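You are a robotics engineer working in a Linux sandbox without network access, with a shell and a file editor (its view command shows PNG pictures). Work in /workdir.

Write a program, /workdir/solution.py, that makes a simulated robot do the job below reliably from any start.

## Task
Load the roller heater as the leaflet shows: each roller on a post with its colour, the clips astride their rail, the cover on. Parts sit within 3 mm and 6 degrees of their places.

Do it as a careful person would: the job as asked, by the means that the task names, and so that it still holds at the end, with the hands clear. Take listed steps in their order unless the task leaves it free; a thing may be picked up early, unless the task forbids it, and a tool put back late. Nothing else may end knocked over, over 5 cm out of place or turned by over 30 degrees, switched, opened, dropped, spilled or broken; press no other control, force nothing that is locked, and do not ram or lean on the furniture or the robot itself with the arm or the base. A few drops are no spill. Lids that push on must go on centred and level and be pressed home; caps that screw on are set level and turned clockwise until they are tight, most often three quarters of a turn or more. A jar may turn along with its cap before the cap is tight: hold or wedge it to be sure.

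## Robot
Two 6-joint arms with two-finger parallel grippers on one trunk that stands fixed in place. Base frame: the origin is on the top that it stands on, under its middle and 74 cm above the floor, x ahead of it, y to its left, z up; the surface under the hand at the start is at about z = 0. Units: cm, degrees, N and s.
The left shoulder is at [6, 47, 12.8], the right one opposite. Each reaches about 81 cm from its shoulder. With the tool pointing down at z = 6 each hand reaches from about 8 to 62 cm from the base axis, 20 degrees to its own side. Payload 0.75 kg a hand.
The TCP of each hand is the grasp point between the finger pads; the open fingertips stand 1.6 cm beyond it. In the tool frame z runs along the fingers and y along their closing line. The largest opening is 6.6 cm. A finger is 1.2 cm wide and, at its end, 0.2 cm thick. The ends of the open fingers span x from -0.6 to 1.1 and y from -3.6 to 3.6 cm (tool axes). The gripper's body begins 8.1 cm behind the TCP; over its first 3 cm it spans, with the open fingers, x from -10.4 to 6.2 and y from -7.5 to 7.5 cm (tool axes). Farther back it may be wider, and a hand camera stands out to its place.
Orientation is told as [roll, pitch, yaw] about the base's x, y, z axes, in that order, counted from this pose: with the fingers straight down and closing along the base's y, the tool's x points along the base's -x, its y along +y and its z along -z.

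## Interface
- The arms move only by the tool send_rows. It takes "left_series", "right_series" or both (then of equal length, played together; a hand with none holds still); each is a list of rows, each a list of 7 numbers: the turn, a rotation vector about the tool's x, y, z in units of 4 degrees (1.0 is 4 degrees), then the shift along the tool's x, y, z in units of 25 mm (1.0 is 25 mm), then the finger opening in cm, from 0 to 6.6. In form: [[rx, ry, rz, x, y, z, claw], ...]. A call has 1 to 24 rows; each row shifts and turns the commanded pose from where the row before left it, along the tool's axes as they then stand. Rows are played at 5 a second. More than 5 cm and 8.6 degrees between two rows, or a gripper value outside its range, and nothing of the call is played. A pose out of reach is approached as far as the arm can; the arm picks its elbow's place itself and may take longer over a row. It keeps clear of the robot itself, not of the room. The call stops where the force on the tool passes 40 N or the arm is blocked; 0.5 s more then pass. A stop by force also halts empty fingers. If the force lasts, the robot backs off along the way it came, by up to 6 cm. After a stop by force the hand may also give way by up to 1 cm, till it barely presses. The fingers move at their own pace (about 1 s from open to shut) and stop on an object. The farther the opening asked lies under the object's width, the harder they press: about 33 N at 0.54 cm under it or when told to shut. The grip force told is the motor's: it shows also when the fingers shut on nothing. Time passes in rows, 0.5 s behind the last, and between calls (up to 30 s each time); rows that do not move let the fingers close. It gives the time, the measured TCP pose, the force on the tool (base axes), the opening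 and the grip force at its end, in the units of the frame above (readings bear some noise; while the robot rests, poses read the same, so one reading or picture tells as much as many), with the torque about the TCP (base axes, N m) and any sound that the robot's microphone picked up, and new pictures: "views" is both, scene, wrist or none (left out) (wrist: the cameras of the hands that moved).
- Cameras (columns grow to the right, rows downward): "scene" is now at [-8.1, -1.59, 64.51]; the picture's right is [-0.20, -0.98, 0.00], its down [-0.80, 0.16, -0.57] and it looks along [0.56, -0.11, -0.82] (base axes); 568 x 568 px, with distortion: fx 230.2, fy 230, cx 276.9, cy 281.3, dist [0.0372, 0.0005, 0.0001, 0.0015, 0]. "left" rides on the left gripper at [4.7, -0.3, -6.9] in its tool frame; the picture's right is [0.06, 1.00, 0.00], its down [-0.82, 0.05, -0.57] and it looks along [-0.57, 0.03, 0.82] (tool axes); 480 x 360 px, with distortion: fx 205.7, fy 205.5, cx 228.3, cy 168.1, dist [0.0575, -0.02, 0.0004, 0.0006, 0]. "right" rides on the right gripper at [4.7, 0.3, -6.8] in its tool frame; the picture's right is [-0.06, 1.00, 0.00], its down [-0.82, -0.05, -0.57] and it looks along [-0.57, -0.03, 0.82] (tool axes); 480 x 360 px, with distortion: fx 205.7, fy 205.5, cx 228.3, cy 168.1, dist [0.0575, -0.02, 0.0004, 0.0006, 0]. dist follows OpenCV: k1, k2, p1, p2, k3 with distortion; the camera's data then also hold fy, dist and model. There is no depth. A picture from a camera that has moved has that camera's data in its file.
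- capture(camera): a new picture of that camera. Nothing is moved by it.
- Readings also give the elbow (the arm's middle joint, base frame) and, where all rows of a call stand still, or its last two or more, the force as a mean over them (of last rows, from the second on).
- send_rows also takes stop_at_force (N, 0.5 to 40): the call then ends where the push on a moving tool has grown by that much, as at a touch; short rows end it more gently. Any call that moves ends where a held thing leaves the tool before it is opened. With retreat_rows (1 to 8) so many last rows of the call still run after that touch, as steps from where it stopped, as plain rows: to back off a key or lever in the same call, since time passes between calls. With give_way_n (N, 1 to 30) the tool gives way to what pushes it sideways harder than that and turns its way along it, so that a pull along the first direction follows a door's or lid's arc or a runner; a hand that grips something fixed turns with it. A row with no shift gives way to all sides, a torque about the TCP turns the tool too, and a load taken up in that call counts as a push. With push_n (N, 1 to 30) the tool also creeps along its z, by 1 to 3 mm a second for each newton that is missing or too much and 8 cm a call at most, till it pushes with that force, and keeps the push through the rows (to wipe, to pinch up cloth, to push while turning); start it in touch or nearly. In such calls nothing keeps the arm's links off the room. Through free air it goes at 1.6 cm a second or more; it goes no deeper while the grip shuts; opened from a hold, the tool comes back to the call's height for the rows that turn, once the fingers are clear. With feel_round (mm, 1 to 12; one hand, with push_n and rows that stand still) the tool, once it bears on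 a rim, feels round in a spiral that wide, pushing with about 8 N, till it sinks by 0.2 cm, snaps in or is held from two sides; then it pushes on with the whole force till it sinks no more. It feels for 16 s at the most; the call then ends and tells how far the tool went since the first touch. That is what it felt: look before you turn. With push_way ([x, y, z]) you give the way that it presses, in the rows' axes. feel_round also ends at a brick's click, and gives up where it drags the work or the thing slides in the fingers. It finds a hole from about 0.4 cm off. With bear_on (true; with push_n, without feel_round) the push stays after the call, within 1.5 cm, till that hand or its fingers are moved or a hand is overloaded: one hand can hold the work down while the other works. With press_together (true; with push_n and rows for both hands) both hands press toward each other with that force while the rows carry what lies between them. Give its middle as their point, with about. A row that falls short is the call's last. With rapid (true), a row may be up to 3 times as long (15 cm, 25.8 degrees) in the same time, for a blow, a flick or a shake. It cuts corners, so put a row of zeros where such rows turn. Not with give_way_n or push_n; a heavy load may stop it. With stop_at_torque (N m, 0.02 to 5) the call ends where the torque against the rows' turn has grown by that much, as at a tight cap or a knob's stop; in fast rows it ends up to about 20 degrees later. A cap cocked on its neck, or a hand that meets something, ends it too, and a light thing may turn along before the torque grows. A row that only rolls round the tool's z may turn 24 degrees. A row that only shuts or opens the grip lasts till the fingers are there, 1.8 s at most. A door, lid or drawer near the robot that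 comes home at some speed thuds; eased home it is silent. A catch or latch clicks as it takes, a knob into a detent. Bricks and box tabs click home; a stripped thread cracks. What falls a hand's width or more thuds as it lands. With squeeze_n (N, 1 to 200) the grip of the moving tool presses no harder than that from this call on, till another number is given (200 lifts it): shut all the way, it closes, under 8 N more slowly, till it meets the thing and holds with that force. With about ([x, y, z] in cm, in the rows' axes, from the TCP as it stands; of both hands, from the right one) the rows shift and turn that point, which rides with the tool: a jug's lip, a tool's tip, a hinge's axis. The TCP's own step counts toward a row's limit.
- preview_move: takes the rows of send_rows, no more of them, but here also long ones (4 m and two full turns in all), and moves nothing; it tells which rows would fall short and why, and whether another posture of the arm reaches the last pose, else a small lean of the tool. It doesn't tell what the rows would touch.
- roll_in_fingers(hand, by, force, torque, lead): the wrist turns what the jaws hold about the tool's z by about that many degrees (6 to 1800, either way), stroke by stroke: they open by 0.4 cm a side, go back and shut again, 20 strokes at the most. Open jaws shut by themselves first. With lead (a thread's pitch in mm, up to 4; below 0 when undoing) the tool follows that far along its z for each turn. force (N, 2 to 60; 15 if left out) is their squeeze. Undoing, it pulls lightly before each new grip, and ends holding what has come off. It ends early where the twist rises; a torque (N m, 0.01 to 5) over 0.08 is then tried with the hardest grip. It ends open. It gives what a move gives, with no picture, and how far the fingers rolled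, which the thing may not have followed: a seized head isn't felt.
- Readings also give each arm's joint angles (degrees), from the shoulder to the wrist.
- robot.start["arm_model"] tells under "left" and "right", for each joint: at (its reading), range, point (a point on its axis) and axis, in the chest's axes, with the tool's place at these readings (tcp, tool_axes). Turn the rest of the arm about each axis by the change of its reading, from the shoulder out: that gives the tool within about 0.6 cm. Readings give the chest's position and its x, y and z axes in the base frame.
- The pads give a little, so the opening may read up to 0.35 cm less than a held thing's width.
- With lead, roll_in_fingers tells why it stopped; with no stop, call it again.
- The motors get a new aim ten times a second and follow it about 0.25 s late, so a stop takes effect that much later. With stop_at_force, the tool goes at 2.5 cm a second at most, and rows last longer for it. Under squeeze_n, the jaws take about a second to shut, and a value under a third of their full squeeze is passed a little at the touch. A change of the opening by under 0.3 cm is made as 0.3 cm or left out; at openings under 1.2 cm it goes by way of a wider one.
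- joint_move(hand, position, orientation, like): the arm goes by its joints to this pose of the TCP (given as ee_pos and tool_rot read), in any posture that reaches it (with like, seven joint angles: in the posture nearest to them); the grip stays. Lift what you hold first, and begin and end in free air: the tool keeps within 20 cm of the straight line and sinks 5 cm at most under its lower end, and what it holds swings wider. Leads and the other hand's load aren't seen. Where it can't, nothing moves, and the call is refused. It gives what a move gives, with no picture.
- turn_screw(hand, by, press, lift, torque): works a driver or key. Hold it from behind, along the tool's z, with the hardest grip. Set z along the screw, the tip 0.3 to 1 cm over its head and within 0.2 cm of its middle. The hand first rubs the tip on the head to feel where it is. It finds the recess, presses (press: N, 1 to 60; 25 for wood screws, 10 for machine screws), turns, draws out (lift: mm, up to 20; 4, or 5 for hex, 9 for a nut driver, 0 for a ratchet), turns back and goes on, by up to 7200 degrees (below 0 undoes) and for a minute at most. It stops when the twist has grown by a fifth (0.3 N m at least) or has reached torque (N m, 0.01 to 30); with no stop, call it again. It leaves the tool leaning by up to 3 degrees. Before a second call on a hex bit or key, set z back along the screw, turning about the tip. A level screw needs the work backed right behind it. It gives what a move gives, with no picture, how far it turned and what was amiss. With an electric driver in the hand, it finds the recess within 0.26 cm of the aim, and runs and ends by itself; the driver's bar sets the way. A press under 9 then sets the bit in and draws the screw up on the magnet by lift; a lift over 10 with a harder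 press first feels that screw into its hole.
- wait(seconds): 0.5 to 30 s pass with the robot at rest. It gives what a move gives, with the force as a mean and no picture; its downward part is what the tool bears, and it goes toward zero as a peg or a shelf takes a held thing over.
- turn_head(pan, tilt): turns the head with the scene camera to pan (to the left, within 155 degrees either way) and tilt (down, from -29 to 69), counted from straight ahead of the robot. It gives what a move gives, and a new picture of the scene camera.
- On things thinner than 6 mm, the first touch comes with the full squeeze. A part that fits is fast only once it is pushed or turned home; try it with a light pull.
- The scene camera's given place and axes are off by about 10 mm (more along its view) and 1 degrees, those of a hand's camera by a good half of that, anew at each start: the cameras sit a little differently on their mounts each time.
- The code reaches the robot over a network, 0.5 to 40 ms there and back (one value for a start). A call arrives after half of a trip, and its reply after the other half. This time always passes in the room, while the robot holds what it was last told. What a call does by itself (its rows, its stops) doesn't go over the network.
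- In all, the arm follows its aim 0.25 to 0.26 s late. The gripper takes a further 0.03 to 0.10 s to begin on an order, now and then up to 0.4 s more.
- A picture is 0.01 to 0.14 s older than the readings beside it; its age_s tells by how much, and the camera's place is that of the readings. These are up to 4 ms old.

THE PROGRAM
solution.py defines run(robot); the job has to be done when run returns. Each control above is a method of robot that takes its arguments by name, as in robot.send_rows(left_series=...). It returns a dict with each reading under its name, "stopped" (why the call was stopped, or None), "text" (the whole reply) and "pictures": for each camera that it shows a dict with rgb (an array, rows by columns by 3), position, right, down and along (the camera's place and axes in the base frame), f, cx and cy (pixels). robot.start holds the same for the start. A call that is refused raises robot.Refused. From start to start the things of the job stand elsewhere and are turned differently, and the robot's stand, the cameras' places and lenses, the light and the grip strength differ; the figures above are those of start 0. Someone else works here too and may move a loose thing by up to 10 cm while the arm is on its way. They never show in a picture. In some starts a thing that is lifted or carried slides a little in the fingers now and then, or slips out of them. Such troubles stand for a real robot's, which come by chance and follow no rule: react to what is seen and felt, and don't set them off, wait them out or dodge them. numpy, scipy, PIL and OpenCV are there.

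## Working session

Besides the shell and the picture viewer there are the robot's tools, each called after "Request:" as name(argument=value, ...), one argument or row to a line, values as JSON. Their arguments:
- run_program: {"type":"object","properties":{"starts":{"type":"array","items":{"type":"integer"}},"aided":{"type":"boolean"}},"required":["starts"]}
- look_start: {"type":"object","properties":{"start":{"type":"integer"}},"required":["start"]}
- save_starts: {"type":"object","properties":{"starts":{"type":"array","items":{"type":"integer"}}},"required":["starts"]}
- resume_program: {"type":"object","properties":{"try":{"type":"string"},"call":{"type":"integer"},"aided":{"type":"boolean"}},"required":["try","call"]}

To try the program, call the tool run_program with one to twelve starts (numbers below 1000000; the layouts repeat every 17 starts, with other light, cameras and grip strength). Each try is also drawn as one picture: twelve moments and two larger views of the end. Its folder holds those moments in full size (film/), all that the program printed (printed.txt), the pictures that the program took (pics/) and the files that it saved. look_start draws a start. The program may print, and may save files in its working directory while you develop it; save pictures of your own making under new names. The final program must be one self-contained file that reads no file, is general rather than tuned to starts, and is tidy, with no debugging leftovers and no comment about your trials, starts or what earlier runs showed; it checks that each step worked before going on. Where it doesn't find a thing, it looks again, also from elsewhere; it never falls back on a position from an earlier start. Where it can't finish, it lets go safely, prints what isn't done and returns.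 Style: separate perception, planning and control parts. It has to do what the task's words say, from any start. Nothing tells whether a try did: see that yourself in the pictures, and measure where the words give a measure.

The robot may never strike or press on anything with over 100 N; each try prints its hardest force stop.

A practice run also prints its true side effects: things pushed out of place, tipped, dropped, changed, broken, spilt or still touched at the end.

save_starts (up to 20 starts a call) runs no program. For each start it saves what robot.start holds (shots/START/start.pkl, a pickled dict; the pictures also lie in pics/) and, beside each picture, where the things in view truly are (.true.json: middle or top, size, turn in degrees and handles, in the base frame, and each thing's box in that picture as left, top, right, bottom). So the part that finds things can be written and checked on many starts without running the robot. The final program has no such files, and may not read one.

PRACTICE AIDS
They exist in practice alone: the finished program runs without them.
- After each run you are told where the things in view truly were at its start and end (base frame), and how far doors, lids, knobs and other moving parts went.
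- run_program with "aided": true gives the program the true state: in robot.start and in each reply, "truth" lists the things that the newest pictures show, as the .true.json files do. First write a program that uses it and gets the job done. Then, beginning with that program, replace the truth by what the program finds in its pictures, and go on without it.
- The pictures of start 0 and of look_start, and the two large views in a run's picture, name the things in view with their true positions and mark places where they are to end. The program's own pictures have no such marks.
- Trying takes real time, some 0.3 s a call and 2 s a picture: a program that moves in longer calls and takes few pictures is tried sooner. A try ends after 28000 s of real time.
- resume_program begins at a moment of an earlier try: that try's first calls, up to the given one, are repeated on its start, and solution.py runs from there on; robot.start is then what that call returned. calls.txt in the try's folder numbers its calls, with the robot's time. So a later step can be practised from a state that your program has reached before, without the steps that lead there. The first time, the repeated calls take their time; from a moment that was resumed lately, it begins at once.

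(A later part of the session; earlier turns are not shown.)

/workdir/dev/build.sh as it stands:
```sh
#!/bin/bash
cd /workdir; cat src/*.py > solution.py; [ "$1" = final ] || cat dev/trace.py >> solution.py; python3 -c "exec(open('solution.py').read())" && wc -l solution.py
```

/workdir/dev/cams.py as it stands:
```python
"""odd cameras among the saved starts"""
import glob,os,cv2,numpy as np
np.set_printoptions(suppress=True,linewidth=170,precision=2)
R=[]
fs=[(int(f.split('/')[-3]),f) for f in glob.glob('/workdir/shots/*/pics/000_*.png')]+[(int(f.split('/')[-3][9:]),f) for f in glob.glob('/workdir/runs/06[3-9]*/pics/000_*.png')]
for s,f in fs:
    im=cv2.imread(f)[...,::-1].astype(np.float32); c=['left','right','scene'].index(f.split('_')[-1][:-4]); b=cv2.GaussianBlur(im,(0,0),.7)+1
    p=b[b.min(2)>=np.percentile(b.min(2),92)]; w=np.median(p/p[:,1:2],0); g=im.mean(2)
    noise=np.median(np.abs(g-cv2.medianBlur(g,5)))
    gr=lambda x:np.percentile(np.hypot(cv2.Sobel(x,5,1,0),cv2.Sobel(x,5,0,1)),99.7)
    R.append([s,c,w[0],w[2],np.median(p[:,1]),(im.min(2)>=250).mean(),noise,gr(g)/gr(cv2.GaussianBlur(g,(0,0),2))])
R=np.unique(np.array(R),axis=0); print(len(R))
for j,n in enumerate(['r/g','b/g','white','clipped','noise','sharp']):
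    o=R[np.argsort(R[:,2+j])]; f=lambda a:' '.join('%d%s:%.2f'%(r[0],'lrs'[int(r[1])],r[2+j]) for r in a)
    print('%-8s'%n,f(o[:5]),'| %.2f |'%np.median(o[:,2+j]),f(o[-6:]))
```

```bash
cd /workdir && rm -rf tmp/src_v19 && cp -r src tmp/src_v19 && python3 dev/cams.py
```

```text
634
r/g      199r:0.91 1007s:0.94 1108s:0.95 205s:0.95 137s:0.95 | 1.02 | 1070s:1.11 1039l:1.11 12s:1.13 188l:1.13 1108r:1.14 135s:1.40
b/g      135s:0.77 1039l:0.87 6s:0.89 1119s:0.89 1119l:0.89 | 0.96 | 1080r:1.02 1081r:1.02 1035s:1.02 175s:1.03 1064r:1.04 10r:1.06
white    179s:148.52 179s:148.52 146r:157.97 1014s:165.35 1013r:171.14 | 214.42 | 1096l:255.84 1058r:255.87 179l:255.88 210l:255.96 210l:255.96 210l:255.96
clipped  1119r:0.00 0r:0.00 0s:0.00 1l:0.00 1119l:0.00 | 0.00 | 1058r:0.15 179l:0.22 1096l:0.25 210l:0.25 210l:0.25 210l:0.25
noise    210l:0.33 210l:0.33 210l:0.33 1081r:0.33 203l:0.33 | 1.00 | 1033l:1.67 176s:1.67 207r:1.67 210s:1.67 210s:1.67 158s:1.67
sharp    1105r:1.67 1090l:1.72 1076l:1.74 9r:1.75 1018r:1.76 | 2.43 | 1098s:3.20 146s:3.21 1036s:3.23 1095s:3.28 129s:3.29 1047s:3.29
```

Request:
run_program(
  starts=[1096,1058,1108,1039,1064,1105,1090,1013],
)

```text
start 1096: the program ran to its end; ended at 870 s after 733 calls; force stops 0; side effects: none; picture: runs/072_start1096/film.png
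truly, at the start (base frame, cm): roller heater middle [29.6, -3.5, 4.8], turned 9.0 degrees; large roller middle [41.5, 35.1, 3.7], turned -83.0 degrees; large roller middle [40.5, 23.8, 3.7], turned -154.0 degrees; large roller middle [31.6, 27.3, 3.7], turned -36.0 degrees; large roller middle [26.3, 36.5, 3.7], turned -90.0 degrees; medium roller middle [49.0, 21.4, 3.7], turned 6.0 degrees; medium roller middle [35.8, 37.0, 3.7], turned -90.0 degrees; medium roller middle [28.2, 18.5, 3.7], turned -112.0 degrees; small roller middle [52.7, 36.5, 3.1], turned -46.0 degrees; small roller middle [26.1, 30.2, 3.7], turned 38.0 degrees; small roller middle [28.0, 9.2, 3.1], turned 87.0 degrees; roller clip middle [31.4, -24.4, 2.5], turned -114.0 degrees; roller clip middle [24.5, -28.3, 2.5], turned -12.0 degrees; roller clip middle [26.8, -35.3, 2.5], turned 5.0 degrees; roller clip middle [26.0, -43.2, 2.5], turned -91.0 degrees; clear roller cover middle [42.7, -34.4, 5.7], turned -91.0 degrees
truly, at the end (base frame, cm): roller heater middle [29.5, -3.4, 4.8], turned 9.0 degrees; large roller middle [18.9, -1.6, 8.1], turned 152.0 degrees; large roller middle [23.9, -0.8, 8.1], turned 153.0 degrees; large roller middle [33.7, 0.8, 8.1], turned -87.0 degrees; large roller middle [28.8, 0.0, 8.1], turned -166.0 degrees; medium roller middle [19.6, -8.8, 8.1], turned -20.0 degrees; medium roller middle [27.1, -7.6, 8.1], turned -138.0 degrees; medium roller middle [23.4, -8.2, 8.1], turned -99.0 degrees; small roller middle [30.6, -7.2, 8.1], turned -127.0 degrees; small roller middle [33.6, -6.6, 8.1], turned 69.0 degrees; small roller middle [36.8, -6.1, 8.1], turned 69.0 degrees; roller clip middle [39.1, 2.5, 6.9], turned 9.0 degrees; roller clip middle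 [39.6, -0.3, 6.9], turned 9.0 degrees; roller clip middle [40.0, -3.3, 6.9], turned 9.0 degrees; roller clip middle [40.5, -6.2, 6.9], turned 9.0 degrees; clear roller cover middle [29.5, -3.5, 9.4], turned -171.0 degrees
calls 733 | 559 SETBACK a clip has moved

start 1058: the program ran to its end; ended at 754 s after 660 calls; force stops 0; side effects: none; picture: runs/072_start1058/film.png
truly, at the start (base frame, cm): roller heater middle [26.2, -2.2, 4.8], turned -8.0 degrees; large roller middle [46.3, 37.0, 3.7], turned -90.0 degrees; large roller middle [38.7, 23.3, 3.7], turned -136.0 degrees; large roller middle [32.6, 26.3, 3.7], turned 5.0 degrees; large roller middle [26.3, 36.5, 3.7], turned -90.0 degrees; medium roller middle [46.9, 31.8, 3.7], turned 138.0 degrees; medium roller middle [35.8, 37.0, 3.7], turned -90.0 degrees; medium roller middle [26.3, 21.0, 3.7], turned -90.0 degrees; small roller middle [49.6, 20.1, 3.7], turned -39.0 degrees; small roller middle [40.9, 35.7, 3.7], turned 107.0 degrees; small roller middle [27.4, 28.9, 3.7], turned 151.0 degrees; roller clip middle [37.8, -16.8, 1.9], turned 109.0 degrees; roller clip middle [30.0, -25.6, 2.5], turned -95.0 degrees; roller clip middle [25.8, -38.2, 2.5], turned -92.0 degrees; roller clip middle [25.7, -44.2, 2.5], turned -92.0 degrees; clear roller cover middle [42.5, -35.7, 5.7], turned -92.0 degrees
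truly, at the end (base frame, cm): roller heater middle [26.2, -2.2, 4.8], turned -8.0 degrees; large roller middle [31.4, 0.6, 8.1], turned -78.0 degrees; large roller middle [16.5, 2.6, 8.1], turned 166.0 degrees; large roller middle [21.4, 1.9, 8.1], turned 17.0 degrees; large roller middle [26.4, 1.2, 8.1], turned -139.0 degrees; medium roller middle [18.9, -5.1, 8.1], turned 150.0 degrees; medium roller middle [22.7, -5.6, 8.1], turned -159.0 degrees; medium roller middle [15.1, -4.6, 8.1], turned -128.0 degrees; small roller middle [26.1, -6.1, 8.1], turned -67.0 degrees; small roller middle [32.3, -6.9, 8.1], turned 102.0 degrees; small roller middle [29.3, -6.5, 8.1], turned 156.0 degrees; roller clip middle [35.9, -7.9, 7.0], turned 172.0 degrees; roller clip middle [36.7, -2.0, 6.9], turned -7.0 degrees; roller clip middle [37.1, 0.9, 6.9], turned -8.0 degrees; roller clip middle [36.3, -5.0, 6.9], turned -7.0 degrees; clear roller cover middle [26.1, -2.1, 9.4], turned 172.0 degrees
calls 660 | 519 SETBACK a clip has moved | 576 SETBACK a clip has moved

start 1108: the program ran to its end; ended at 864 s after 709 calls; force stops 1, the hardest at 44 N; side effects: none; picture: runs/072_start1108/film.png
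truly, at the start (base frame, cm): roller heater middle [28.3, -3.4, 4.8], turned 165.0 degrees; large roller middle [46.7, 39.6, 3.7], turned -176.0 degrees; large roller middle [39.8, 21.0, 3.7], turned -90.0 degrees; large roller middle [34.1, 19.9, 3.7], turned -67.0 degrees; large roller middle [26.3, 36.5, 3.7], turned -90.0 degrees; medium roller middle [26.5, 30.6, 3.7], turned -104.0 degrees; medium roller middle [35.8, 37.0, 3.7], turned -90.0 degrees; medium roller middle [24.0, 24.2, 3.7], turned -58.0 degrees; small roller middle [48.0, 24.2, 3.7], turned 74.0 degrees; small roller middle [41.4, 39.8, 3.7], turned 180.0 degrees; small roller middle [37.4, 11.5, 3.1], turned 135.0 degrees; roller clip middle [24.3, -26.9, 2.5], turned 29.0 degrees; roller clip middle [30.4, -25.5, 2.5], turned -29.0 degrees; roller clip middle [26.1, -37.4, 2.5], turned -106.0 degrees; roller clip middle [23.0, -44.4, 2.5], turned -140.0 degrees; clear roller cover middle [42.3, -33.2, 5.7], turned -93.0 degrees
truly, at the end (base frame, cm): roller heater middle [28.3, -3.4, 4.8], turned 165.0 degrees; large roller middle [27.5, -6.8, 8.1], turned 140.0 degrees; large roller middle [37.2, -9.4, 8.1], turned 157.0 degrees; large roller middle [32.4, -8.1, 8.1], turned -61.0 degrees; large roller middle [22.8, -5.6, 8.1], turned -84.0 degrees; medium roller middle [35.9, -1.5, 8.1], turned -77.0 degrees; medium roller middle [39.5, -2.5, 8.1], turned -133.0 degrees; medium roller middle [32.2, -0.6, 8.1], turned -82.0 degrees; small roller middle [22.8, 2.0, 8.1], turned 32.0 degrees; small roller middle [25.9, 1.2, 8.1], turned 136.0 degrees; small roller middle [28.8, 0.5, 8.1], turned 171.0 degrees; roller clip middle [18.7, 0.8, 6.9], turned -16.0 degrees; roller clip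 middle [17.9, -2.1, 6.9], turned -16.0 degrees; roller clip middle [19.4, 3.6, 6.9], turned -15.0 degrees; roller clip middle [17.1, -4.9, 7.0], turned 164.0 degrees; clear roller cover middle [28.3, -3.4, 9.4], turned 165.0 degrees
calls 709 | 556 SETBACK the right arm stopped short: stopped (right hand): the force on the tool passe

start 1039: the program ran to its end; ended at 999 s after 782 calls; force stops 0; side effects: none; picture: runs/072_start1039/film.png
truly, at the start (base frame, cm): roller heater middle [23.7, -7.7, 4.8], turned -155.0 degrees; large roller middle [43.0, 20.6, 3.7], turned 174.0 degrees; large roller middle [33.0, 15.5, 3.7], turned -94.0 degrees; large roller middle [25.3, 23.3, 3.7], turned 107.0 degrees; large roller middle [21.3, 31.5, 3.7], turned -90.0 degrees; medium roller middle [41.7, 26.0, 3.7], turned 82.0 degrees; medium roller middle [30.8, 32.0, 3.7], turned -90.0 degrees; medium roller middle [33.1, 8.5, 3.1], turned 4.0 degrees; small roller middle [42.1, 15.8, 3.7], turned -90.0 degrees; small roller middle [31.6, 25.2, 3.7], turned -169.0 degrees; small roller middle [25.1, 8.9, 3.1], turned 72.0 degrees; roller clip middle [26.7, -31.6, 2.5], turned -125.0 degrees; roller clip middle [25.1, -25.4, 2.5], turned 135.0 degrees; roller clip middle [21.8, -40.5, 2.5], turned -90.0 degrees; roller clip middle [21.8, -46.5, 2.5], turned -90.0 degrees; clear roller cover middle [38.4, -37.5, 5.7], turned -90.0 degrees
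truly, at the end (base frame, cm): roller heater middle [23.6, -7.6, 4.8], turned -155.0 degrees; large roller middle [29.8, -8.6, 8.1], turned 143.0 degrees; large roller middle [20.7, -12.8, 8.1], turned -109.0 degrees; large roller middle [25.3, -10.7, 8.1], turned 71.0 degrees; large roller middle [34.3, -6.5, 8.1], turned -105.0 degrees; medium roller middle [31.7, 0.2, 8.1], turned 37.0 degrees; medium roller middle [28.2, -1.3, 8.1], turned 35.0 degrees; medium roller middle [24.8, -3.0, 8.1], turned 2.0 degrees; small roller middle [15.9, -7.0, 8.1], turned -163.0 degrees; small roller middle [21.6, -4.3, 8.1], turned -89.0 degrees; small roller middle [18.8, -5.7, 8.1], turned 13.0 degrees; roller clip middle [14.7, -13.2, 7.0], turned -156.0 degrees; roller clip middle [13.5, -10.6, 7.0], turned -156.0 degrees; roller clip middle [12.3, -7.8, 6.9], turned 25.0 degrees; roller clip middle [16.0, -16.0, 6.9], turned 25.0 degrees; clear roller cover middle [23.6, -7.6, 9.4], turned -155.0 degrees
calls 782 | 258 SETBACK the left arm stopped short: stopped in row 8 (left hand): the held thing left  | 319 SETBACK a medium pink roller has moved | 584 SETBACK a clip has moved | 700 SETBACK a clip has moved

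start 1064: the program ran to its end; ended at 839 s after 708 calls; force stops 0; side effects: none; picture: runs/072_start1064/film.png
truly, at the start (base frame, cm): roller heater middle [30.2, 1.6, 4.8], turned -8.0 degrees; large roller middle [43.3, 37.4, 3.7], turned -42.0 degrees; large roller middle [33.6, 22.6, 3.7], turned -46.0 degrees; large roller middle [32.8, 29.0, 3.7], turned -90.0 degrees; large roller middle [26.3, 36.5, 3.7], turned -90.0 degrees; medium roller middle [45.1, 25.7, 3.7], turned -139.0 degrees; medium roller middle [35.8, 37.0, 3.7], turned -90.0 degrees; medium roller middle [23.3, 20.9, 3.7], turned -53.0 degrees; small roller middle [50.4, 43.4, 3.1], turned 75.0 degrees; small roller middle [44.9, 31.9, 3.7], turned 80.0 degrees; small roller middle [28.2, 25.9, 3.7], turned -108.0 degrees; roller clip middle [32.4, -23.0, 2.5], turned 100.0 degrees; roller clip middle [41.5, -13.7, 1.9], turned 147.0 degrees; roller clip middle [26.8, -35.5, 2.5], turned -90.0 degrees; roller clip middle [18.4, -43.4, 1.9], turned -9.0 degrees; clear roller cover middle [43.4, -32.5, 5.7], turned -90.0 degrees
truly, at the end (base frame, cm): roller heater middle [30.2, 1.5, 4.8], turned -8.0 degrees; large roller middle [35.4, 4.3, 8.1], turned 30.0 degrees; large roller middle [30.5, 5.1, 8.1], turned -93.0 degrees; large roller middle [25.5, 5.8, 8.1], turned -118.0 degrees; large roller middle [20.7, 6.5, 8.1], turned -158.0 degrees; medium roller middle [22.9, -1.3, 8.1], turned -87.0 degrees; medium roller middle [19.2, -0.8, 8.1], turned -169.0 degrees; medium roller middle [26.7, -1.8, 8.1], turned -61.0 degrees; small roller middle [30.1, -2.3, 8.1], turned 67.0 degrees; small roller middle [36.4, -3.1, 8.1], turned 52.0 degrees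; small roller middle [33.2, -2.7, 8.1], turned -99.0 degrees; roller clip middle [39.9, -4.3, 6.9], turned 172.0 degrees; roller clip middle [40.7, 1.5, 6.9], turned 171.0 degrees; roller clip middle [40.3, -1.3, 6.9], turned -7.0 degrees; roller clip middle [41.1, 4.5, 6.9], turned -8.0 degrees; clear roller cover middle [30.1, 1.6, 9.4], turned 172.0 degrees
calls 708 |

start 1105: the program ran to its end; ended at 945 s after 766 calls; force stops 0; side effects: none; picture: runs/072_start1105/film.png
truly, at the start (base frame, cm): roller heater middle [23.9, -9.5, 4.8], turned 87.0 degrees; large roller middle [48.6, 26.2, 3.7], turned 151.0 degrees; large roller middle [38.9, 1.2, 3.1], turned -33.0 degrees; large roller middle [32.8, 19.0, 3.7], turned -90.0 degrees; large roller middle [26.3, 26.5, 3.7], turned -90.0 degrees; medium roller middle [47.5, 16.0, 3.7], turned 78.0 degrees; medium roller middle [35.8, 27.0, 3.7], turned -90.0 degrees; medium roller middle [28.5, 11.0, 3.7], turned 177.0 degrees; small roller middle [39.6, 22.2, 3.7], turned -90.0 degrees; small roller middle [26.9, 21.9, 3.7], turned -180.0 degrees; small roller middle [28.1, 17.5, 3.7], turned -15.0 degrees; roller clip middle [29.8, -33.5, 2.5], turned -94.0 degrees; roller clip middle [30.5, -39.8, 2.5], turned 21.0 degrees; roller clip middle [26.8, -45.5, 2.5], turned -90.0 degrees; roller clip middle [26.8, -51.5, 2.5], turned -90.0 degrees; clear roller cover middle [43.4, -42.5, 5.7], turned -90.0 degrees
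truly, at the end (base frame, cm): roller heater middle [23.8, -9.7, 4.8], turned 86.0 degrees; large roller middle [20.6, -4.7, 8.1], turned 97.0 degrees; large roller middle [19.7, -19.7, 8.1], turned -54.0 degrees; large roller middle [20.3, -9.7, 8.1], turned -130.0 degrees; large roller middle [20.0, -14.6, 8.1], turned -104.0 degrees; medium roller middle [26.9, -20.5, 8.1], turned 152.0 degrees; medium roller middle [27.2, -16.7, 8.1], turned -174.0 degrees; medium roller middle [27.4, -12.9, 8.1], turned 163.0 degrees; small roller middle [27.6, -9.4, 8.1], turned -103.0 degrees; small roller middle [27.8, -6.4, 8.1], turned 176.0 degrees; small roller middle [28.0, -3.2, 8.1], turned -60.0 degrees; roller clip middle [26.0, 0.6, 6.9], turned -94.0 degrees; roller clip middle [23.0, 0.8, 6.9], turned -95.0 degrees; roller clip middle [28.9, 0.4, 6.9], turned -94.0 degrees; roller clip middle [19.9, 1.0, 6.9], turned -94.0 degrees; clear roller cover middle [23.8, -9.7, 9.4], turned -93.0 degrees
calls 766 | 89 SETBACK a large purple roller is not where it was | 336 SETBACK the left arm stopped short: stopped in row 13 (left hand): the held thing left

start 1090: the program ran to its end; ended at 851 s after 700 calls; force stops 0; side effects: none; picture: runs/072_start1090/film.png
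truly, at the start (base frame, cm): roller heater middle [23.7, -7.7, 4.8], turned -155.0 degrees; large roller middle [43.0, 20.6, 3.7], turned 174.0 degrees; large roller middle [33.0, 15.5, 3.7], turned -94.0 degrees; large roller middle [25.3, 23.3, 3.7], turned 107.0 degrees; large roller middle [21.3, 31.5, 3.7], turned -90.0 degrees; medium roller middle [41.7, 26.0, 3.7], turned 83.0 degrees; medium roller middle [30.8, 32.0, 3.7], turned -90.0 degrees; medium roller middle [33.1, 8.5, 3.1], turned 4.0 degrees; small roller middle [42.1, 15.8, 3.7], turned -90.0 degrees; small roller middle [31.6, 25.2, 3.7], turned -169.0 degrees; small roller middle [25.1, 8.9, 3.1], turned 72.0 degrees; roller clip middle [26.7, -31.6, 2.5], turned -125.0 degrees; roller clip middle [25.1, -25.4, 2.5], turned 135.0 degrees; roller clip middle [21.8, -40.5, 2.5], turned -90.0 degrees; roller clip middle [21.8, -46.5, 2.5], turned -90.0 degrees; clear roller cover middle [38.4, -37.5, 5.7], turned -90.0 degrees
truly, at the end (base frame, cm): roller heater middle [23.7, -7.7, 4.8], turned -155.0 degrees; large roller middle [29.8, -8.6, 8.1], turned 144.0 degrees; large roller middle [20.7, -12.8, 8.1], turned -109.0 degrees; large roller middle [25.3, -10.7, 8.1], turned 71.0 degrees; large roller middle [34.4, -6.6, 8.1], turned -105.0 degrees; medium roller middle [31.6, 0.2, 8.1], turned 37.0 degrees; medium roller middle [24.8, -3.0, 8.1], turned -113.0 degrees; medium roller middle [28.3, -1.4, 8.1], turned -70.0 degrees; small roller middle [18.8, -5.7, 8.1], turned -173.0 degrees; small roller middle [21.6, -4.5, 8.1], turned 84.0 degrees; small roller middle [15.9, -7.1, 8.1], turned 24.0 degrees; roller clip middle [13.6, -10.7, 6.9], turned 24.0 degrees; roller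 clip middle [12.3, -7.9, 6.9], turned -156.0 degrees; roller clip middle [14.8, -13.4, 7.0], turned 25.0 degrees; roller clip middle [16.1, -16.1, 7.0], turned 24.0 degrees; clear roller cover middle [23.6, -7.7, 9.4], turned -155.0 degrees
calls 700 | 433 SETBACK a clip has moved | 541 SETBACK a clip has moved | 617 SETBACK a clip has moved

start 1013: the program ran to its end; ended at 855 s after 740 calls; force stops 0; side effects: none; picture: runs/072_start1013/film.png
truly, at the start (base frame, cm): roller heater middle [30.2, 1.6, 4.8], turned -8.0 degrees; large roller middle [43.3, 37.4, 3.7], turned -42.0 degrees; large roller middle [33.6, 22.6, 3.7], turned -46.0 degrees; large roller middle [32.8, 29.0, 3.7], turned -90.0 degrees; large roller middle [26.3, 36.5, 3.7], turned -90.0 degrees; medium roller middle [45.1, 25.7, 3.7], turned -139.0 degrees; medium roller middle [35.8, 37.0, 3.7], turned -90.0 degrees; medium roller middle [23.3, 20.9, 3.7], turned -53.0 degrees; small roller middle [50.4, 43.4, 3.1], turned 75.0 degrees; small roller middle [44.9, 31.9, 3.7], turned 80.0 degrees; small roller middle [28.2, 25.9, 3.7], turned -108.0 degrees; roller clip middle [32.4, -23.0, 2.5], turned 100.0 degrees; roller clip middle [41.5, -13.7, 1.9], turned 147.0 degrees; roller clip middle [26.8, -35.5, 2.5], turned -90.0 degrees; roller clip middle [18.4, -43.4, 1.9], turned -9.0 degrees; clear roller cover middle [43.4, -32.5, 5.7], turned -90.0 degrees
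truly, at the end (base frame, cm): roller heater middle [30.2, 1.5, 4.8], turned -8.0 degrees; large roller middle [35.5, 4.3, 8.1], turned 32.0 degrees; large roller middle [30.5, 5.1, 8.1], turned -93.0 degrees; large roller middle [25.5, 5.7, 8.1], turned -118.0 degrees; large roller middle [20.6, 6.5, 8.1], turned -152.0 degrees; medium roller middle [22.9, -1.2, 8.1], turned -107.0 degrees; medium roller middle [19.1, -0.7, 8.1], turned -170.0 degrees; medium roller middle [26.7, -1.8, 8.1], turned -62.0 degrees; small roller middle [30.2, -2.3, 8.1], turned 67.0 degrees; small roller middle [36.3, -3.2, 8.1], turned 52.0 degrees; small roller middle [33.3, -2.7, 8.1], turned -98.0 degrees; roller clip middle [40.7, 1.5, 6.9], turned -8.0 degrees; roller clip middle [39.8, -4.4, 6.9], turned 172.0 degrees; roller clip middle [40.3, -1.4, 6.9], turned -6.0 degrees; roller clip middle [41.1, 4.4, 6.9], turned -9.0 degrees; clear roller cover middle [30.3, 1.6, 9.4], turned 172.0 degrees
calls 740 | 404 SETBACK a clip has moved | 524 SETBACK a clip has moved
```

```bash
cd /workdir && dev/build.sh final && cp solution.py tmp/final_v19.py && diff -r src tmp/src_v19; md5sum solution.py; awk 'length>120{print FILENAME": "FNR}' solution.py; grep -n -i -E "truth|trial|debug|open\(|pickle|start [0-9]|TODO" solution.py; python3 -m pyflakes solution.py 2>&1 | head -5
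```

```text
2293 solution.py
0109cb23b76459a658c25956c6f4b463  solution.py
python3.13: No module named pyflakes
```

Request:
run_program(
  starts=[212,213,214,215,216,217,218,219,220,221,222,223],
)

```text
start 212: the program ran to its end; ended at 825 s after 730 calls; force stops 0; side effects: none; picture: runs/073_start212/film.png
truly, at the start (base frame, cm): roller heater middle [29.6, -3.5, 4.8], turned 9.0 degrees; large roller middle [41.5, 35.1, 3.7], turned -83.0 degrees; large roller middle [40.5, 23.8, 3.7], turned -154.0 degrees; large roller middle [31.6, 27.3, 3.7], turned -36.0 degrees; large roller middle [26.3, 36.5, 3.7], turned -90.0 degrees; medium roller middle [49.0, 21.4, 3.7], turned 6.0 degrees; medium roller middle [35.8, 37.0, 3.7], turned -90.0 degrees; medium roller middle [28.2, 18.5, 3.7], turned -112.0 degrees; small roller middle [52.7, 36.5, 3.1], turned -46.0 degrees; small roller middle [26.1, 30.2, 3.7], turned 38.0 degrees; small roller middle [28.0, 9.2, 3.1], turned 87.0 degrees; roller clip middle [31.4, -24.4, 2.5], turned -114.0 degrees; roller clip middle [24.5, -28.3, 2.5], turned -12.0 degrees; roller clip middle [26.8, -35.3, 2.5], turned 5.0 degrees; roller clip middle [26.0, -43.2, 2.5], turned -91.0 degrees; clear roller cover middle [42.7, -34.4, 5.7], turned -91.0 degrees
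truly, at the end (base frame, cm): roller heater middle [29.6, -3.6, 4.8], turned 9.0 degrees; large roller middle [18.9, -1.7, 8.1], turned 157.0 degrees; large roller middle [23.9, -1.0, 8.1], turned 155.0 degrees; large roller middle [33.8, 0.5, 8.1], turned -87.0 degrees; large roller middle [28.9, -0.2, 8.1], turned -65.0 degrees; medium roller middle [19.6, -8.9, 8.1], turned -23.0 degrees; medium roller middle [27.2, -7.8, 8.1], turned -141.0 degrees; medium roller middle [23.4, -8.4, 8.1], turned -107.0 degrees; small roller middle [30.6, -7.3, 8.1], turned -128.0 degrees; small roller middle [33.6, -6.8, 8.1], turned 69.0 degrees; small roller middle [36.8, -6.3, 8.1], turned 70.0 degrees; roller clip middle [39.2, 2.3, 6.9], turned 9.0 degrees; roller clip middle [39.6, -0.6, 6.9], turned 8.0 degrees; roller clip middle [40.1, -3.5, 6.9], turned 9.0 degrees; roller clip middle [40.5, -6.5, 6.9], turned 9.0 degrees; clear roller cover middle [29.5, -3.6, 9.4], turned -171.0 degrees
a clip has moved

start 213: the program ran to its end; ended at 994 s after 777 calls; force stops 0; side effects: none; picture: runs/073_start213/film.png
truly, at the start (base frame, cm): roller heater middle [24.3, -14.8, 4.8], turned 9.0 degrees; large roller middle [47.7, 24.7, 3.7], turned -102.0 degrees; large roller middle [27.3, 3.9, 3.1], turned 96.0 degrees; large roller middle [27.9, 19.7, 3.7], turned -7.0 degrees; large roller middle [28.1, 28.4, 3.7], turned -102.0 degrees; medium roller middle [46.0, 16.4, 3.7], turned -102.0 degrees; medium roller middle [37.5, 26.9, 3.7], turned -102.0 degrees; medium roller middle [31.5, -1.5, 3.1], turned 16.0 degrees; small roller middle [43.7, 10.1, 3.7], turned -129.0 degrees; small roller middle [42.6, 21.7, 3.7], turned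 -98.0 degrees; small roller middle [40.0, 0.6, 3.1], turned -27.0 degrees; roller clip middle [24.1, -31.8, 2.5], turned -125.0 degrees; roller clip middle [32.0, -37.5, 2.5], turned -153.0 degrees; roller clip middle [19.2, -54.2, 1.9], turned -88.0 degrees; roller clip middle [24.9, -41.9, 2.5], turned -11.0 degrees; clear roller cover middle [43.4, -42.5, 5.7], turned -90.0 degrees
truly, at the end (base frame, cm): roller heater middle [24.3, -14.8, 4.8], turned 9.0 degrees; large roller middle [18.6, -12.1, 8.1], turned 169.0 degrees; large roller middle [13.6, -13.0, 8.1], turned 74.0 degrees; large roller middle [28.5, -10.6, 8.1], turned -38.0 degrees; large roller middle [23.7, -11.4, 8.1], turned -111.0 degrees; medium roller middle [18.2, -19.6, 8.1], turned -166.0 degrees; medium roller middle [22.0, -19.0, 8.1], turned -114.0 degrees; medium roller middle [14.4, -20.2, 8.1], turned 45.0 degrees; small roller middle [31.6, -17.5, 8.1], turned 141.0 degrees; small roller middle [25.4, -18.5, 8.1], turned 168.0 degrees; small roller middle [28.4, -18.0, 8.1], turned -26.0 degrees; roller clip middle [33.9, -8.7, 6.9], turned 9.0 degrees; roller clip middle [35.3, -17.6, 6.9], turned 10.0 degrees; roller clip middle [34.8, -14.7, 6.9], turned 9.0 degrees; roller clip middle [34.3, -11.6, 6.9], turned 9.0 degrees; clear roller cover middle [24.3, -14.8, 9.4], turned 9.0 degrees
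a large purple roller is not where it was

start 214: the program ran to its end; ended at 924 s after 773 calls; force stops 0; side effects: none; picture: runs/073_start214/film.png
truly, at the start (base frame, cm): roller heater middle [30.2, 1.6, 4.8], turned -8.0 degrees; large roller middle [43.3, 37.4, 3.7], turned -42.0 degrees; large roller middle [33.6, 22.6, 3.7], turned -46.0 degrees; large roller middle [32.8, 29.0, 3.7], turned -90.0 degrees; large roller middle [26.3, 36.5, 3.7], turned -90.0 degrees; medium roller middle [45.1, 25.7, 3.7], turned -139.0 degrees; medium roller middle [35.8, 37.0, 3.7], turned -90.0 degrees; medium roller middle [23.3, 20.9, 3.7], turned -53.0 degrees; small roller middle [50.4, 43.4, 3.1], turned 75.0 degrees; small roller middle [44.9, 31.9, 3.7], turned 80.0 degrees; small roller middle [28.2, 25.9, 3.7], turned -108.0 degrees; roller clip middle [32.4, -23.0, 2.5], turned 100.0 degrees; roller clip middle [41.5, -13.7, 1.9], turned 147.0 degrees; roller clip middle [26.8, -35.5, 2.5], turned -90.0 degrees; roller clip middle [18.4, -43.4, 1.9], turned -9.0 degrees; clear roller cover middle [43.4, -32.5, 5.7], turned -90.0 degrees
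truly, at the end (base frame, cm): roller heater middle [30.2, 1.6, 4.8], turned -8.0 degrees; large roller middle [35.5, 4.3, 8.1], turned 32.0 degrees; large roller middle [30.5, 5.1, 8.1], turned -94.0 degrees; large roller middle [25.5, 5.8, 8.1], turned -74.0 degrees; large roller middle [20.6, 6.5, 8.1], turned -148.0 degrees; medium roller middle [22.9, -1.3, 8.1], turned -87.0 degrees; medium roller middle [19.1, -0.7, 8.1], turned -170.0 degrees; medium roller middle [26.7, -1.8, 8.1], turned -62.0 degrees; small roller middle [30.2, -2.3, 8.1], turned 67.0 degrees; small roller middle [36.4, -3.1, 8.1], turned 52.0 degrees; small roller middle [33.2, -2.8, 8.1], turned -98.0 degrees; roller clip middle [40.7, 1.6, 6.9], turned -9.0 degrees; roller clip middle [39.9, -4.3, 6.9], turned 172.0 degrees; roller clip middle [40.3, -1.3, 6.9], turned -8.0 degrees; roller clip middle [41.1, 4.5, 6.9], turned 172.0 degrees; clear roller cover middle [30.2, 1.6, 9.4], turned 172.0 degrees
a large purple roller is not where it was
a clip has moved

start 215: the program ran to its end; ended at 861 s after 741 calls; force stops 1, the hardest at 41 N; side effects: none; picture: runs/073_start215/film.png
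truly, at the start (base frame, cm): roller heater middle [29.2, -11.1, 4.8], turned -86.0 degrees; large roller middle [45.2, 18.1, 3.7], turned -29.0 degrees; large roller middle [39.8, 11.0, 3.7], turned -90.0 degrees; large roller middle [30.4, 17.0, 3.7], turned -57.0 degrees; large roller middle [26.3, 26.5, 3.7], turned -90.0 degrees; medium roller middle [40.6, 25.0, 3.7], turned -151.0 degrees; medium roller middle [35.8, 27.0, 3.7], turned -90.0 degrees; medium roller middle [24.1, 19.1, 3.7], turned -136.0 degrees; small roller middle [49.1, 10.9, 3.7], turned -159.0 degrees; small roller middle [45.8, 25.5, 3.7], turned -102.0 degrees; small roller middle [32.7, 11.2, 3.7], turned -90.0 degrees; roller clip middle [30.1, -30.2, 2.5], turned -33.0 degrees; roller clip middle [33.1, -40.6, 2.5], turned -126.0 degrees; roller clip middle [26.8, -45.5, 2.5], turned -90.0 degrees; roller clip middle [26.8, -51.5, 2.5], turned -90.0 degrees; clear roller cover middle [43.4, -42.5, 5.7], turned -90.0 degrees
truly, at the end (base frame, cm): roller heater middle [29.2, -11.4, 4.8], turned -85.0 degrees; large roller middle [31.8, -0.9, 8.1], turned -25.0 degrees; large roller middle [33.0, -16.0, 8.1], turned -136.0 degrees; large roller middle [32.2, -5.9, 8.1], turned -63.0 degrees; large roller middle [32.6, -10.9, 8.1], turned -96.0 degrees; medium roller middle [24.8, -4.9, 8.1], turned 148.0 degrees; medium roller middle [25.1, -8.7, 8.1], turned -116.0 degrees; medium roller middle [24.5, -1.2, 8.1], turned -72.0 degrees; small roller middle [26.0, -18.5, 8.1], turned 131.0 degrees; small roller middle [25.4, -12.3, 8.1], turned -160.0 degrees; small roller middle [25.7, -15.4, 8.1], turned -96.0 degrees; roller clip middle [31.7, -21.7, 7.0], turned -84.0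 degrees; roller clip middle [25.7, -22.2, 7.0], turned -84.0 degrees; roller clip middle [34.6, -21.4, 7.0], turned -86.0 degrees; roller clip middle [28.6, -21.9, 7.0], turned -86.0 degrees; clear roller cover middle [29.2, -11.5, 9.4], turned -85.0 degrees
the large purple roller has shifted in the hand
the right arm stopped short: stopped (right hand): the force on the tool passed its limit at 41 N (the readings are from after the stop); the commanded pose is now the measured one

start 216: the program ran to its end; ended at 988 s after 816 calls; force stops 0; side effects: none; picture: runs/073_start216/film.png
truly, at the start (base frame, cm): roller heater middle [31.4, -14.7, 4.8], turned -16.0 degrees; large roller middle [46.6, 20.3, 3.7], turned 117.0 degrees; large roller middle [39.8, 11.0, 3.7], turned -90.0 degrees; large roller middle [24.7, 16.2, 3.7], turned 64.0 degrees; large roller middle [26.3, 26.5, 3.7], turned -90.0 degrees; medium roller middle [31.7, 20.1, 3.7], turned 99.0 degrees; medium roller middle [35.8, 27.0, 3.7], turned -90.0 degrees; medium roller middle [30.4, 14.1, 3.7], turned -27.0 degrees; small roller middle [52.7, 13.7, 3.1], turned 106.0 degrees; small roller middle [39.8, 20.0, 3.7], turned -90.0 degrees; small roller middle [33.9, 8.3, 3.7], turned -6.0 degrees; roller clip middle [31.8, -34.4, 2.5], turned 107.0 degrees; roller clip middle [22.7, -37.9, 2.5], turned 171.0 degrees; roller clip middle [26.2, -45.0, 2.5], turned -92.0 degrees; roller clip middle [26.5, -53.9, 2.5], turned 70.0 degrees; clear roller cover middle [42.9, -42.4, 5.7], turned -92.0 degrees
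truly, at the end (base frame, cm): roller heater middle [31.3, -14.8, 4.8], turned -16.0 degrees; large roller middle [32.0, -11.3, 8.1], turned 70.0 degrees; large roller middle [22.5, -8.6, 8.1], turned -87.0 degrees; large roller middle [36.9, -12.7, 8.1], turned 17.0 degrees; large roller middle [27.3, -10.0, 8.1], turned -83.0 degrees; medium roller middle [23.8, -16.5, 8.1], turned -27.0 degrees; medium roller middle [27.4, -17.5, 8.1], turned -136.0 degrees; medium roller middle [20.0, -15.5, 8.1], turned -53.0 degrees; small roller middle [36.8, -20.3, 8.1], turned -76.0 degrees; small roller middle [30.7, -18.5, 8.1], turned 134.0 degrees; small roller middle [33.7, -19.4, 8.1], turned -45.0 degrees; roller clip middle [40.9, -19.0, 7.0], turned 163.0 degrees; roller clip middle [42.6, -13.4, 6.9], turned 163.0 degrees; roller clip middle [41.8, -16.1, 6.9], turned -16.0 degrees; roller clip middle [40.1, -22.0, 6.9], turned 163.0 degrees; clear roller cover middle [31.3, -14.7, 9.4], turned 164.0 degrees
a clip has moved

start 217: the program ran to its end; ended at 1102 s after 882 calls; force stops 0; side effects: none; picture: runs/073_start217/film.png
truly, at the start (base frame, cm): roller heater middle [32.7, 0.8, 4.8], turned 148.0 degrees; large roller middle [46.1, 33.2, 3.7], turned -39.0 degrees; large roller middle [40.3, 22.5, 3.7], turned 6.0 degrees; large roller middle [32.8, 29.0, 3.7], turned -90.0 degrees; large roller middle [26.3, 36.5, 3.7], turned -90.0 degrees; medium roller middle [49.4, 26.3, 3.7], turned 44.0 degrees; medium roller middle [35.8, 37.0, 3.7], turned -90.0 degrees; medium roller middle [24.3, 18.0, 3.7], turned -179.0 degrees; small roller middle [40.8, 40.3, 3.7], turned -95.0 degrees; small roller middle [47.0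, 18.6, 3.7], turned 167.0 degrees; small roller middle [23.3, 26.2, 3.7], turned -173.0 degrees; roller clip middle [25.7, -26.4, 2.5], turned -2.0 degrees; roller clip middle [33.3, -21.5, 2.5], turned 4.0 degrees; roller clip middle [26.9, -33.9, 2.5], turned -94.0 degrees; roller clip middle [23.9, -42.9, 2.5], turned -45.0 degrees; clear roller cover middle [43.4, -32.5, 5.7], turned -90.0 degrees
truly, at the end (base frame, cm): roller heater middle [32.7, 0.8, 4.8], turned 147.0 degrees; large roller middle [31.0, -2.3, 8.1], turned -49.0 degrees; large roller middle [39.4, -7.7, 8.1], turned -127.0 degrees; large roller middle [26.7, 0.4, 8.1], turned -143.0 degrees; large roller middle [35.2, -5.0, 8.1], turned 179.0 degrees; medium roller middle [40.5, 0.3, 8.1], turned 11.0 degrees; medium roller middle [37.3, 2.3, 8.1], turned -173.0 degrees; medium roller middle [43.6, -1.7, 8.1], turned 178.0 degrees; small roller middle [34.3, 4.3, 8.1], turned -116.0 degrees; small roller middle [29.0, 7.6, 8.1], turned -63.0 degrees; small roller middle [31.7, 6.0, 8.1], turned 164.0 degrees; roller clip middle [23.1, 5.1, 6.9], turned -32.0 degrees; roller clip middle [21.6, 2.7, 6.9], turned -33.0 degrees; roller clip middle [24.7, 7.6, 6.9], turned -32.0 degrees; roller clip middle [26.3, 10.1, 6.9], turned -33.0 degrees; clear roller cover middle [32.8, 0.7, 9.4], turned -33.0 degrees
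a clip has moved

start 218: the program ran to its end; ended at 822 s after 720 calls; force stops 0; side effects: none; picture: runs/073_start218/film.png
truly, at the start (base frame, cm): roller heater middle [32.8, -2.8, 4.8], turned -2.0 degrees; large roller middle [46.3, 33.7, 3.7], turned 19.0 degrees; large roller middle [40.1, 23.0, 3.7], turned 22.0 degrees; large roller middle [38.6, 11.7, 3.1], turned -163.0 degrees; large roller middle [26.3, 36.5, 3.7], turned -90.0 degrees; medium roller middle [46.4, 25.7, 3.7], turned 14.0 degrees; medium roller middle [35.8, 37.0, 3.7], turned -90.0 degrees; medium roller middle [33.0, 11.8, 3.1], turned -91.0 degrees; small roller middle [46.4, 18.0, 3.7], turned -173.0 degrees; small roller middle [39.8, 30.0, 3.7], turned -90.0 degrees; small roller middle [32.7, 21.2, 3.7], turned -90.0 degrees; roller clip middle [23.6, -22.9, 2.5], turned 165.0 degrees; roller clip middle [32.7, -21.6, 2.5], turned -151.0 degrees; roller clip middle [26.8, -35.5, 2.5], turned -90.0 degrees; roller clip middle [24.3, -39.8, 2.5], turned 144.0 degrees; clear roller cover middle [43.4, -32.5, 5.7], turned -90.0 degrees
truly, at the end (base frame, cm): roller heater middle [32.8, -2.8, 4.8], turned -2.0 degrees; large roller middle [32.7, 0.7, 8.1], turned -55.0 degrees; large roller middle [37.7, 0.6, 8.1], turned 51.0 degrees; large roller middle [27.7, 0.9, 8.1], turned -155.0 degrees; large roller middle [22.7, 1.1, 8.1], turned -141.0 degrees; medium roller middle [22.1, -6.3, 8.1], turned 12.0 degrees; medium roller middle [29.6, -6.4, 8.1], turned -122.0 degrees; medium roller middle [25.9, -6.4, 8.1], turned -73.0 degrees; small roller middle [36.2, -6.7, 8.1], turned -176.0 degrees; small roller middle [39.4, -6.8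, 8.1], turned -113.0 degrees; small roller middle [33.1, -6.6, 8.1], turned -69.0 degrees; roller clip middle [43.3, 1.4, 6.9], turned 177.0 degrees; roller clip middle [43.0, -7.5, 7.0], turned 178.0 degrees; roller clip middle [43.1, -4.7, 6.9], turned -2.0 degrees; roller clip middle [43.2, -1.6, 6.9], turned 178.0 degrees; clear roller cover middle [32.7, -2.8, 9.4], turned 178.0 degrees

start 219: the program ran to its end; ended at 774 s after 692 calls; force stops 0; side effects: none; picture: runs/073_start219/film.png
truly, at the start (base frame, cm): roller heater middle [29.2, -0.3, 4.8], turned -91.0 degrees; large roller middle [47.0, 38.6, 3.7], turned 67.0 degrees; large roller middle [41.8, 13.5, 3.1], turned 60.0 degrees; large roller middle [32.8, 29.0, 3.7], turned -90.0 degrees; large roller middle [26.3, 36.5, 3.7], turned -90.0 degrees; medium roller middle [47.9, 31.4, 3.7], turned -173.0 degrees; medium roller middle [35.8, 37.0, 3.7], turned -90.0 degrees; medium roller middle [27.7, 28.4, 3.7], turned 161.0 degrees; small roller middle [47.1, 20.8, 3.7], turned -90.0 degrees; small roller middle [41.1, 34.3, 3.7], turned -129.0 degrees; small roller middle [24.7, 21.3, 3.7], turned 133.0 degrees; roller clip middle [23.4, -20.8, 2.5], turned 63.0 degrees; roller clip middle [30.9, -24.0, 2.5], turned -105.0 degrees; roller clip middle [26.8, -35.5, 2.5], turned -90.0 degrees; roller clip middle [26.8, -41.5, 2.5], turned -90.0 degrees; clear roller cover middle [43.4, -32.5, 5.7], turned -90.0 degrees
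truly, at the end (base frame, cm): roller heater middle [29.2, -0.3, 4.8], turned -91.0 degrees; large roller middle [32.6, -5.1, 8.1], turned -12.0 degrees; large roller middle [32.8, 4.8, 8.1], turned 7.0 degrees; large roller middle [32.7, -0.2, 8.1], turned -119.0 degrees; large roller middle [32.9, 9.9, 8.1], turned -79.0 degrees; medium roller middle [25.5, 6.6, 8.1], turned 97.0 degrees; medium roller middle [25.6, 10.3, 8.1], turned -71.0 degrees; medium roller middle [25.4, 2.7, 8.1], turned -160.0 degrees; small roller middle [25.3, -7.0, 8.1], turned -151.0 degrees; small roller middle [25.3, -3.8, 8.1], turned 141.0 degrees; small roller middle [25.4, -0.7, 8.1], turned 103.0 degrees; roller clip middle [24.5, -10.6, 6.9], turned 89.0 degrees; roller clip middle [27.6, -10.7, 7.0], turned -91.0 degrees; roller clip middle [33.5, -10.7, 6.9], turned -91.0 degrees; roller clip middle [30.5, -10.7, 6.9], turned -91.0 degrees; clear roller cover middle [29.2, -0.3, 9.4], turned -91.0 degrees
a clip has moved

start 220: the program ran to its end; ended at 804 s after 731 calls; force stops 0; side effects: none; picture: runs/073_start220/film.png
truly, at the start (base frame, cm): roller heater middle [30.2, -9.8, 4.8], turned -93.0 degrees; large roller middle [43.5, 24.3, 3.7], turned 24.0 degrees; large roller middle [40.6, 8.5, 3.7], turned 5.0 degrees; large roller middle [31.6, 16.4, 3.7], turned 72.0 degrees; large roller middle [26.3, 26.5, 3.7], turned -90.0 degrees; medium roller middle [24.5, 21.4, 3.7], turned 117.0 degrees; medium roller middle [35.8, 27.0, 3.7], turned -90.0 degrees; medium roller middle [23.7, 15.1, 3.7], turned -77.0 degrees; small roller middle [49.6, 9.2, 3.7], turned 80.0 degrees; small roller middle [42.0, 15.9, 3.7], turned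 147.0 degrees; small roller middle [35.9, 11.3, 3.7], turned 165.0 degrees; roller clip middle [32.0, -35.7, 2.5], turned 108.0 degrees; roller clip middle [32.0, -40.7, 2.5], turned -94.0 degrees; roller clip middle [25.2, -47.6, 2.5], turned 111.0 degrees; roller clip middle [24.5, -53.3, 2.5], turned -77.0 degrees; clear roller cover middle [42.7, -42.3, 5.7], turned -93.0 degrees
truly, at the end (base frame, cm): roller heater middle [30.2, -9.8, 4.8], turned -93.0 degrees; large roller middle [33.7, -9.8, 8.1], turned -15.0 degrees; large roller middle [33.3, -14.8, 8.1], turned -17.0 degrees; large roller middle [33.9, -4.8, 8.1], turned 87.0 degrees; large roller middle [34.3, 0.2, 8.1], turned -78.0 degrees; medium roller middle [26.5, -6.6, 8.1], turned 132.0 degrees; medium roller middle [27.0, 1.0, 8.1], turned -75.0 degrees; medium roller middle [26.8, -2.8, 8.1], turned -101.0 degrees; small roller middle [26.0, -16.3, 8.1], turned 43.0 degrees; small roller middle [26.3, -10.1, 8.1], turned 99.0 degrees; small roller middle [26.1, -13.2, 8.1], turned 148.0 degrees; roller clip middle [25.2, -19.9, 6.9], turned 87.0 degrees; roller clip middle [31.1, -20.3, 6.9], turned -95.0 degrees; roller clip middle [34.2, -20.4, 6.9], turned 87.0 degrees; roller clip middle [28.2, -20.1, 7.0], turned -93.0 degrees; clear roller cover middle [30.1, -9.7, 9.4], turned -93.0 degrees

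start 221: the program ran to its end; ended at 895 s after 745 calls; force stops 0; side effects: none; picture: runs/073_start221/film.png
truly, at the start (base frame, cm): roller heater middle [23.9, -9.5, 4.8], turned 87.0 degrees; large roller middle [48.6, 26.2, 3.7], turned 151.0 degrees; large roller middle [38.9, 1.3, 3.1], turned -33.0 degrees; large roller middle [32.8, 19.0, 3.7], turned -90.0 degrees; large roller middle [26.3, 26.5, 3.7], turned -90.0 degrees; medium roller middle [47.5, 16.0, 3.7], turned 78.0 degrees; medium roller middle [35.8, 27.0, 3.7], turned -90.0 degrees; medium roller middle [28.5, 11.0, 3.7], turned 177.0 degrees; small roller middle [39.6, 22.2, 3.7], turned -90.0 degrees; small roller middle [26.9, 21.9, 3.7], turned -179.0 degrees; small roller middle [28.1, 17.5, 3.7], turned -15.0 degrees; roller clip middle [29.8, -33.5, 2.5], turned -94.0 degrees; roller clip middle [30.5, -39.8, 2.5], turned 21.0 degrees; roller clip middle [26.8, -45.5, 2.5], turned -90.0 degrees; roller clip middle [26.8, -51.5, 2.5], turned -90.0 degrees; clear roller cover middle [43.4, -42.5, 5.7], turned -90.0 degrees
truly, at the end (base frame, cm): roller heater middle [23.9, -9.5, 4.8], turned 87.0 degrees; large roller middle [20.6, -4.5, 8.1], turned 98.0 degrees; large roller middle [20.0, -19.5, 8.1], turned 7.0 degrees; large roller middle [20.4, -9.5, 8.1], turned -144.0 degrees; large roller middle [20.1, -14.5, 8.1], turned -102.0 degrees; medium roller middle [27.4, -16.4, 8.1], turned 3.0 degrees; medium roller middle [27.2, -20.3, 8.1], turned 149.0 degrees; medium roller middle [27.6, -12.7, 8.1], turned 163.0 degrees; small roller middle [27.7, -9.2, 8.1], turned -101.0 degrees; small roller middle [27.8, -6.0, 8.1], turned 177.0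 degrees; small roller middle [28.0, -2.9, 8.1], turned -63.0 degrees; roller clip middle [28.9, 0.7, 6.9], turned -93.0 degrees; roller clip middle [23.0, 1.0, 6.9], turned -94.0 degrees; roller clip middle [26.0, 0.8, 7.0], turned -93.0 degrees; roller clip middle [20.0, 1.1, 6.9], turned -93.0 degrees; clear roller cover middle [23.9, -9.6, 9.4], turned -93.0 degrees
a clip has moved

start 222: the program ran to its end; ended at 1262 s after 926 calls; force stops 0; side effects: none; picture: runs/073_start222/film.png
truly, at the start (base frame, cm): roller heater middle [21.5, -6.7, 4.8], turned 179.0 degrees; large roller middle [36.7, 34.7, 3.7], turned 126.0 degrees; large roller middle [34.8, 16.0, 3.7], turned -90.0 degrees; large roller middle [24.4, 24.4, 3.7], turned -171.0 degrees; large roller middle [21.3, 31.5, 3.7], turned -90.0 degrees; medium roller middle [41.2, 20.2, 3.7], turned -139.0 degrees; medium roller middle [30.8, 32.0, 3.7], turned -90.0 degrees; medium roller middle [23.7, 17.9, 3.7], turned 125.0 degrees; small roller middle [39.6, 14.7, 3.7], turned -39.0 degrees; small roller middle [37.8, 26.1, 3.7], turned 30.0 degrees; small roller middle [22.7, 9.3, 3.1], turned 76.0 degrees; roller clip middle [20.2, -31.0, 2.5], turned -142.0 degrees; roller clip middle [25.6, -35.8, 2.5], turned -45.0 degrees; roller clip middle [21.8, -40.5, 2.5], turned -90.0 degrees; roller clip middle [21.8, -46.5, 2.5], turned -90.0 degrees; clear roller cover middle [38.4, -37.5, 5.7], turned -90.0 degrees
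truly, at the end (base frame, cm): roller heater middle [21.2, -6.4, 4.8], turned -179.0 degrees; large roller middle [16.4, -10.0, 8.1], turned -164.0 degrees; large roller middle [31.4, -9.8, 8.1], turned -95.0 degrees; large roller middle [21.3, -9.9, 8.1], turned 175.0 degrees; large roller middle [26.4, -9.9, 8.1], turned -102.0 degrees; medium roller middle [27.9, -2.5, 8.1], turned -77.0 degrees; medium roller middle [24.0, -2.6, 8.1], turned -148.0 degrees; medium roller middle [31.6, -2.5, 8.1], turned 87.0 degrees; small roller middle [20.6, -2.7, 8.1], turned 12.0 degrees; small roller middle [17.5, -2.7, 8.1], turned 21.0 degrees; small roller middle [14.3, -2.7, 8.1], turned 122.0 degrees; roller clip middle [10.7, -5.1, 6.9], turned -179.0 degrees; roller clip middle [10.8, -10.9, 7.0], turned 2.0 degrees; roller clip middle [10.7, -2.0, 6.9], turned 1.0 degrees; roller clip middle [10.8, -8.0, 6.9], turned 1.0 degrees; clear roller cover middle [21.1, -6.5, 9.4], turned -179.0 degrees
the left arm stopped short: stopped in row 8 (left hand): the held thing left the tool; the commanded pose is now the measured one
the left arm stopped short: stopped in row 8 (left hand): the held thing left the tool; the commanded pose is now the measured one
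a clip has moved
a clip has moved
no hand can bring the next part to its place

start 223: the program ran to its end; ended at 859 s after 729 calls; force stops 0; side effects: none; picture: runs/073_start223/film.png
truly, at the start (base frame, cm): roller heater middle [23.7, -7.7, 4.8], turned -155.0 degrees; large roller middle [43.0, 20.6, 3.7], turned 174.0 degrees; large roller middle [33.0, 15.5, 3.7], turned -94.0 degrees; large roller middle [25.3, 23.3, 3.7], turned 107.0 degrees; large roller middle [21.3, 31.5, 3.7], turned -90.0 degrees; medium roller middle [41.7, 26.0, 3.7], turned 82.0 degrees; medium roller middle [30.8, 32.0, 3.7], turned -90.0 degrees; medium roller middle [33.1, 8.5, 3.1], turned 4.0 degrees; small roller middle [42.1, 15.8, 3.7], turned -90.0 degrees; small roller middle [31.6, 25.2, 3.7], turned -169.0 degrees; small roller middle [25.1, 8.9, 3.1], turned 72.0 degrees; roller clip middle [26.7, -31.6, 2.5], turned -125.0 degrees; roller clip middle [25.1, -25.4, 2.5], turned 135.0 degrees; roller clip middle [21.8, -40.5, 2.5], turned -90.0 degrees; roller clip middle [21.8, -46.5, 2.5], turned -90.0 degrees; clear roller cover middle [38.4, -37.5, 5.7], turned -90.0 degrees
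truly, at the end (base frame, cm): roller heater middle [23.6, -7.6, 4.8], turned -155.0 degrees; large roller middle [25.2, -10.6, 8.1], turned 140.0 degrees; large roller middle [20.7, -12.7, 8.1], turned -109.0 degrees; large roller middle [34.3, -6.5, 8.1], turned 92.0 degrees; large roller middle [29.8, -8.6, 8.1], turned -104.0 degrees; medium roller middle [31.7, 0.3, 8.1], turned 35.0 degrees; medium roller middle [24.7, -2.9, 8.1], turned -74.0 degrees; medium roller middle [28.2, -1.3, 8.1], turned -71.0 degrees; small roller middle [18.8, -5.6, 8.1], turned -174.0 degrees; small roller middle [15.9, -7.0, 8.1], turned 115.0 degrees; small roller middle [21.6, -4.4, 8.1], turned -6.0 degrees; roller clip middle [14.7, -13.2, 7.0], turned -155.0 degrees; roller clip middle [13.5, -10.5, 6.9], turned -156.0 degrees; roller clip middle [12.2, -7.7, 6.9], turned 25.0 degrees; roller clip middle [16.0, -15.9, 6.9], turned 24.0 degrees; clear roller cover middle [23.5, -7.5, 9.4], turned -155.0 degrees
a clip has moved
a clip has moved
```

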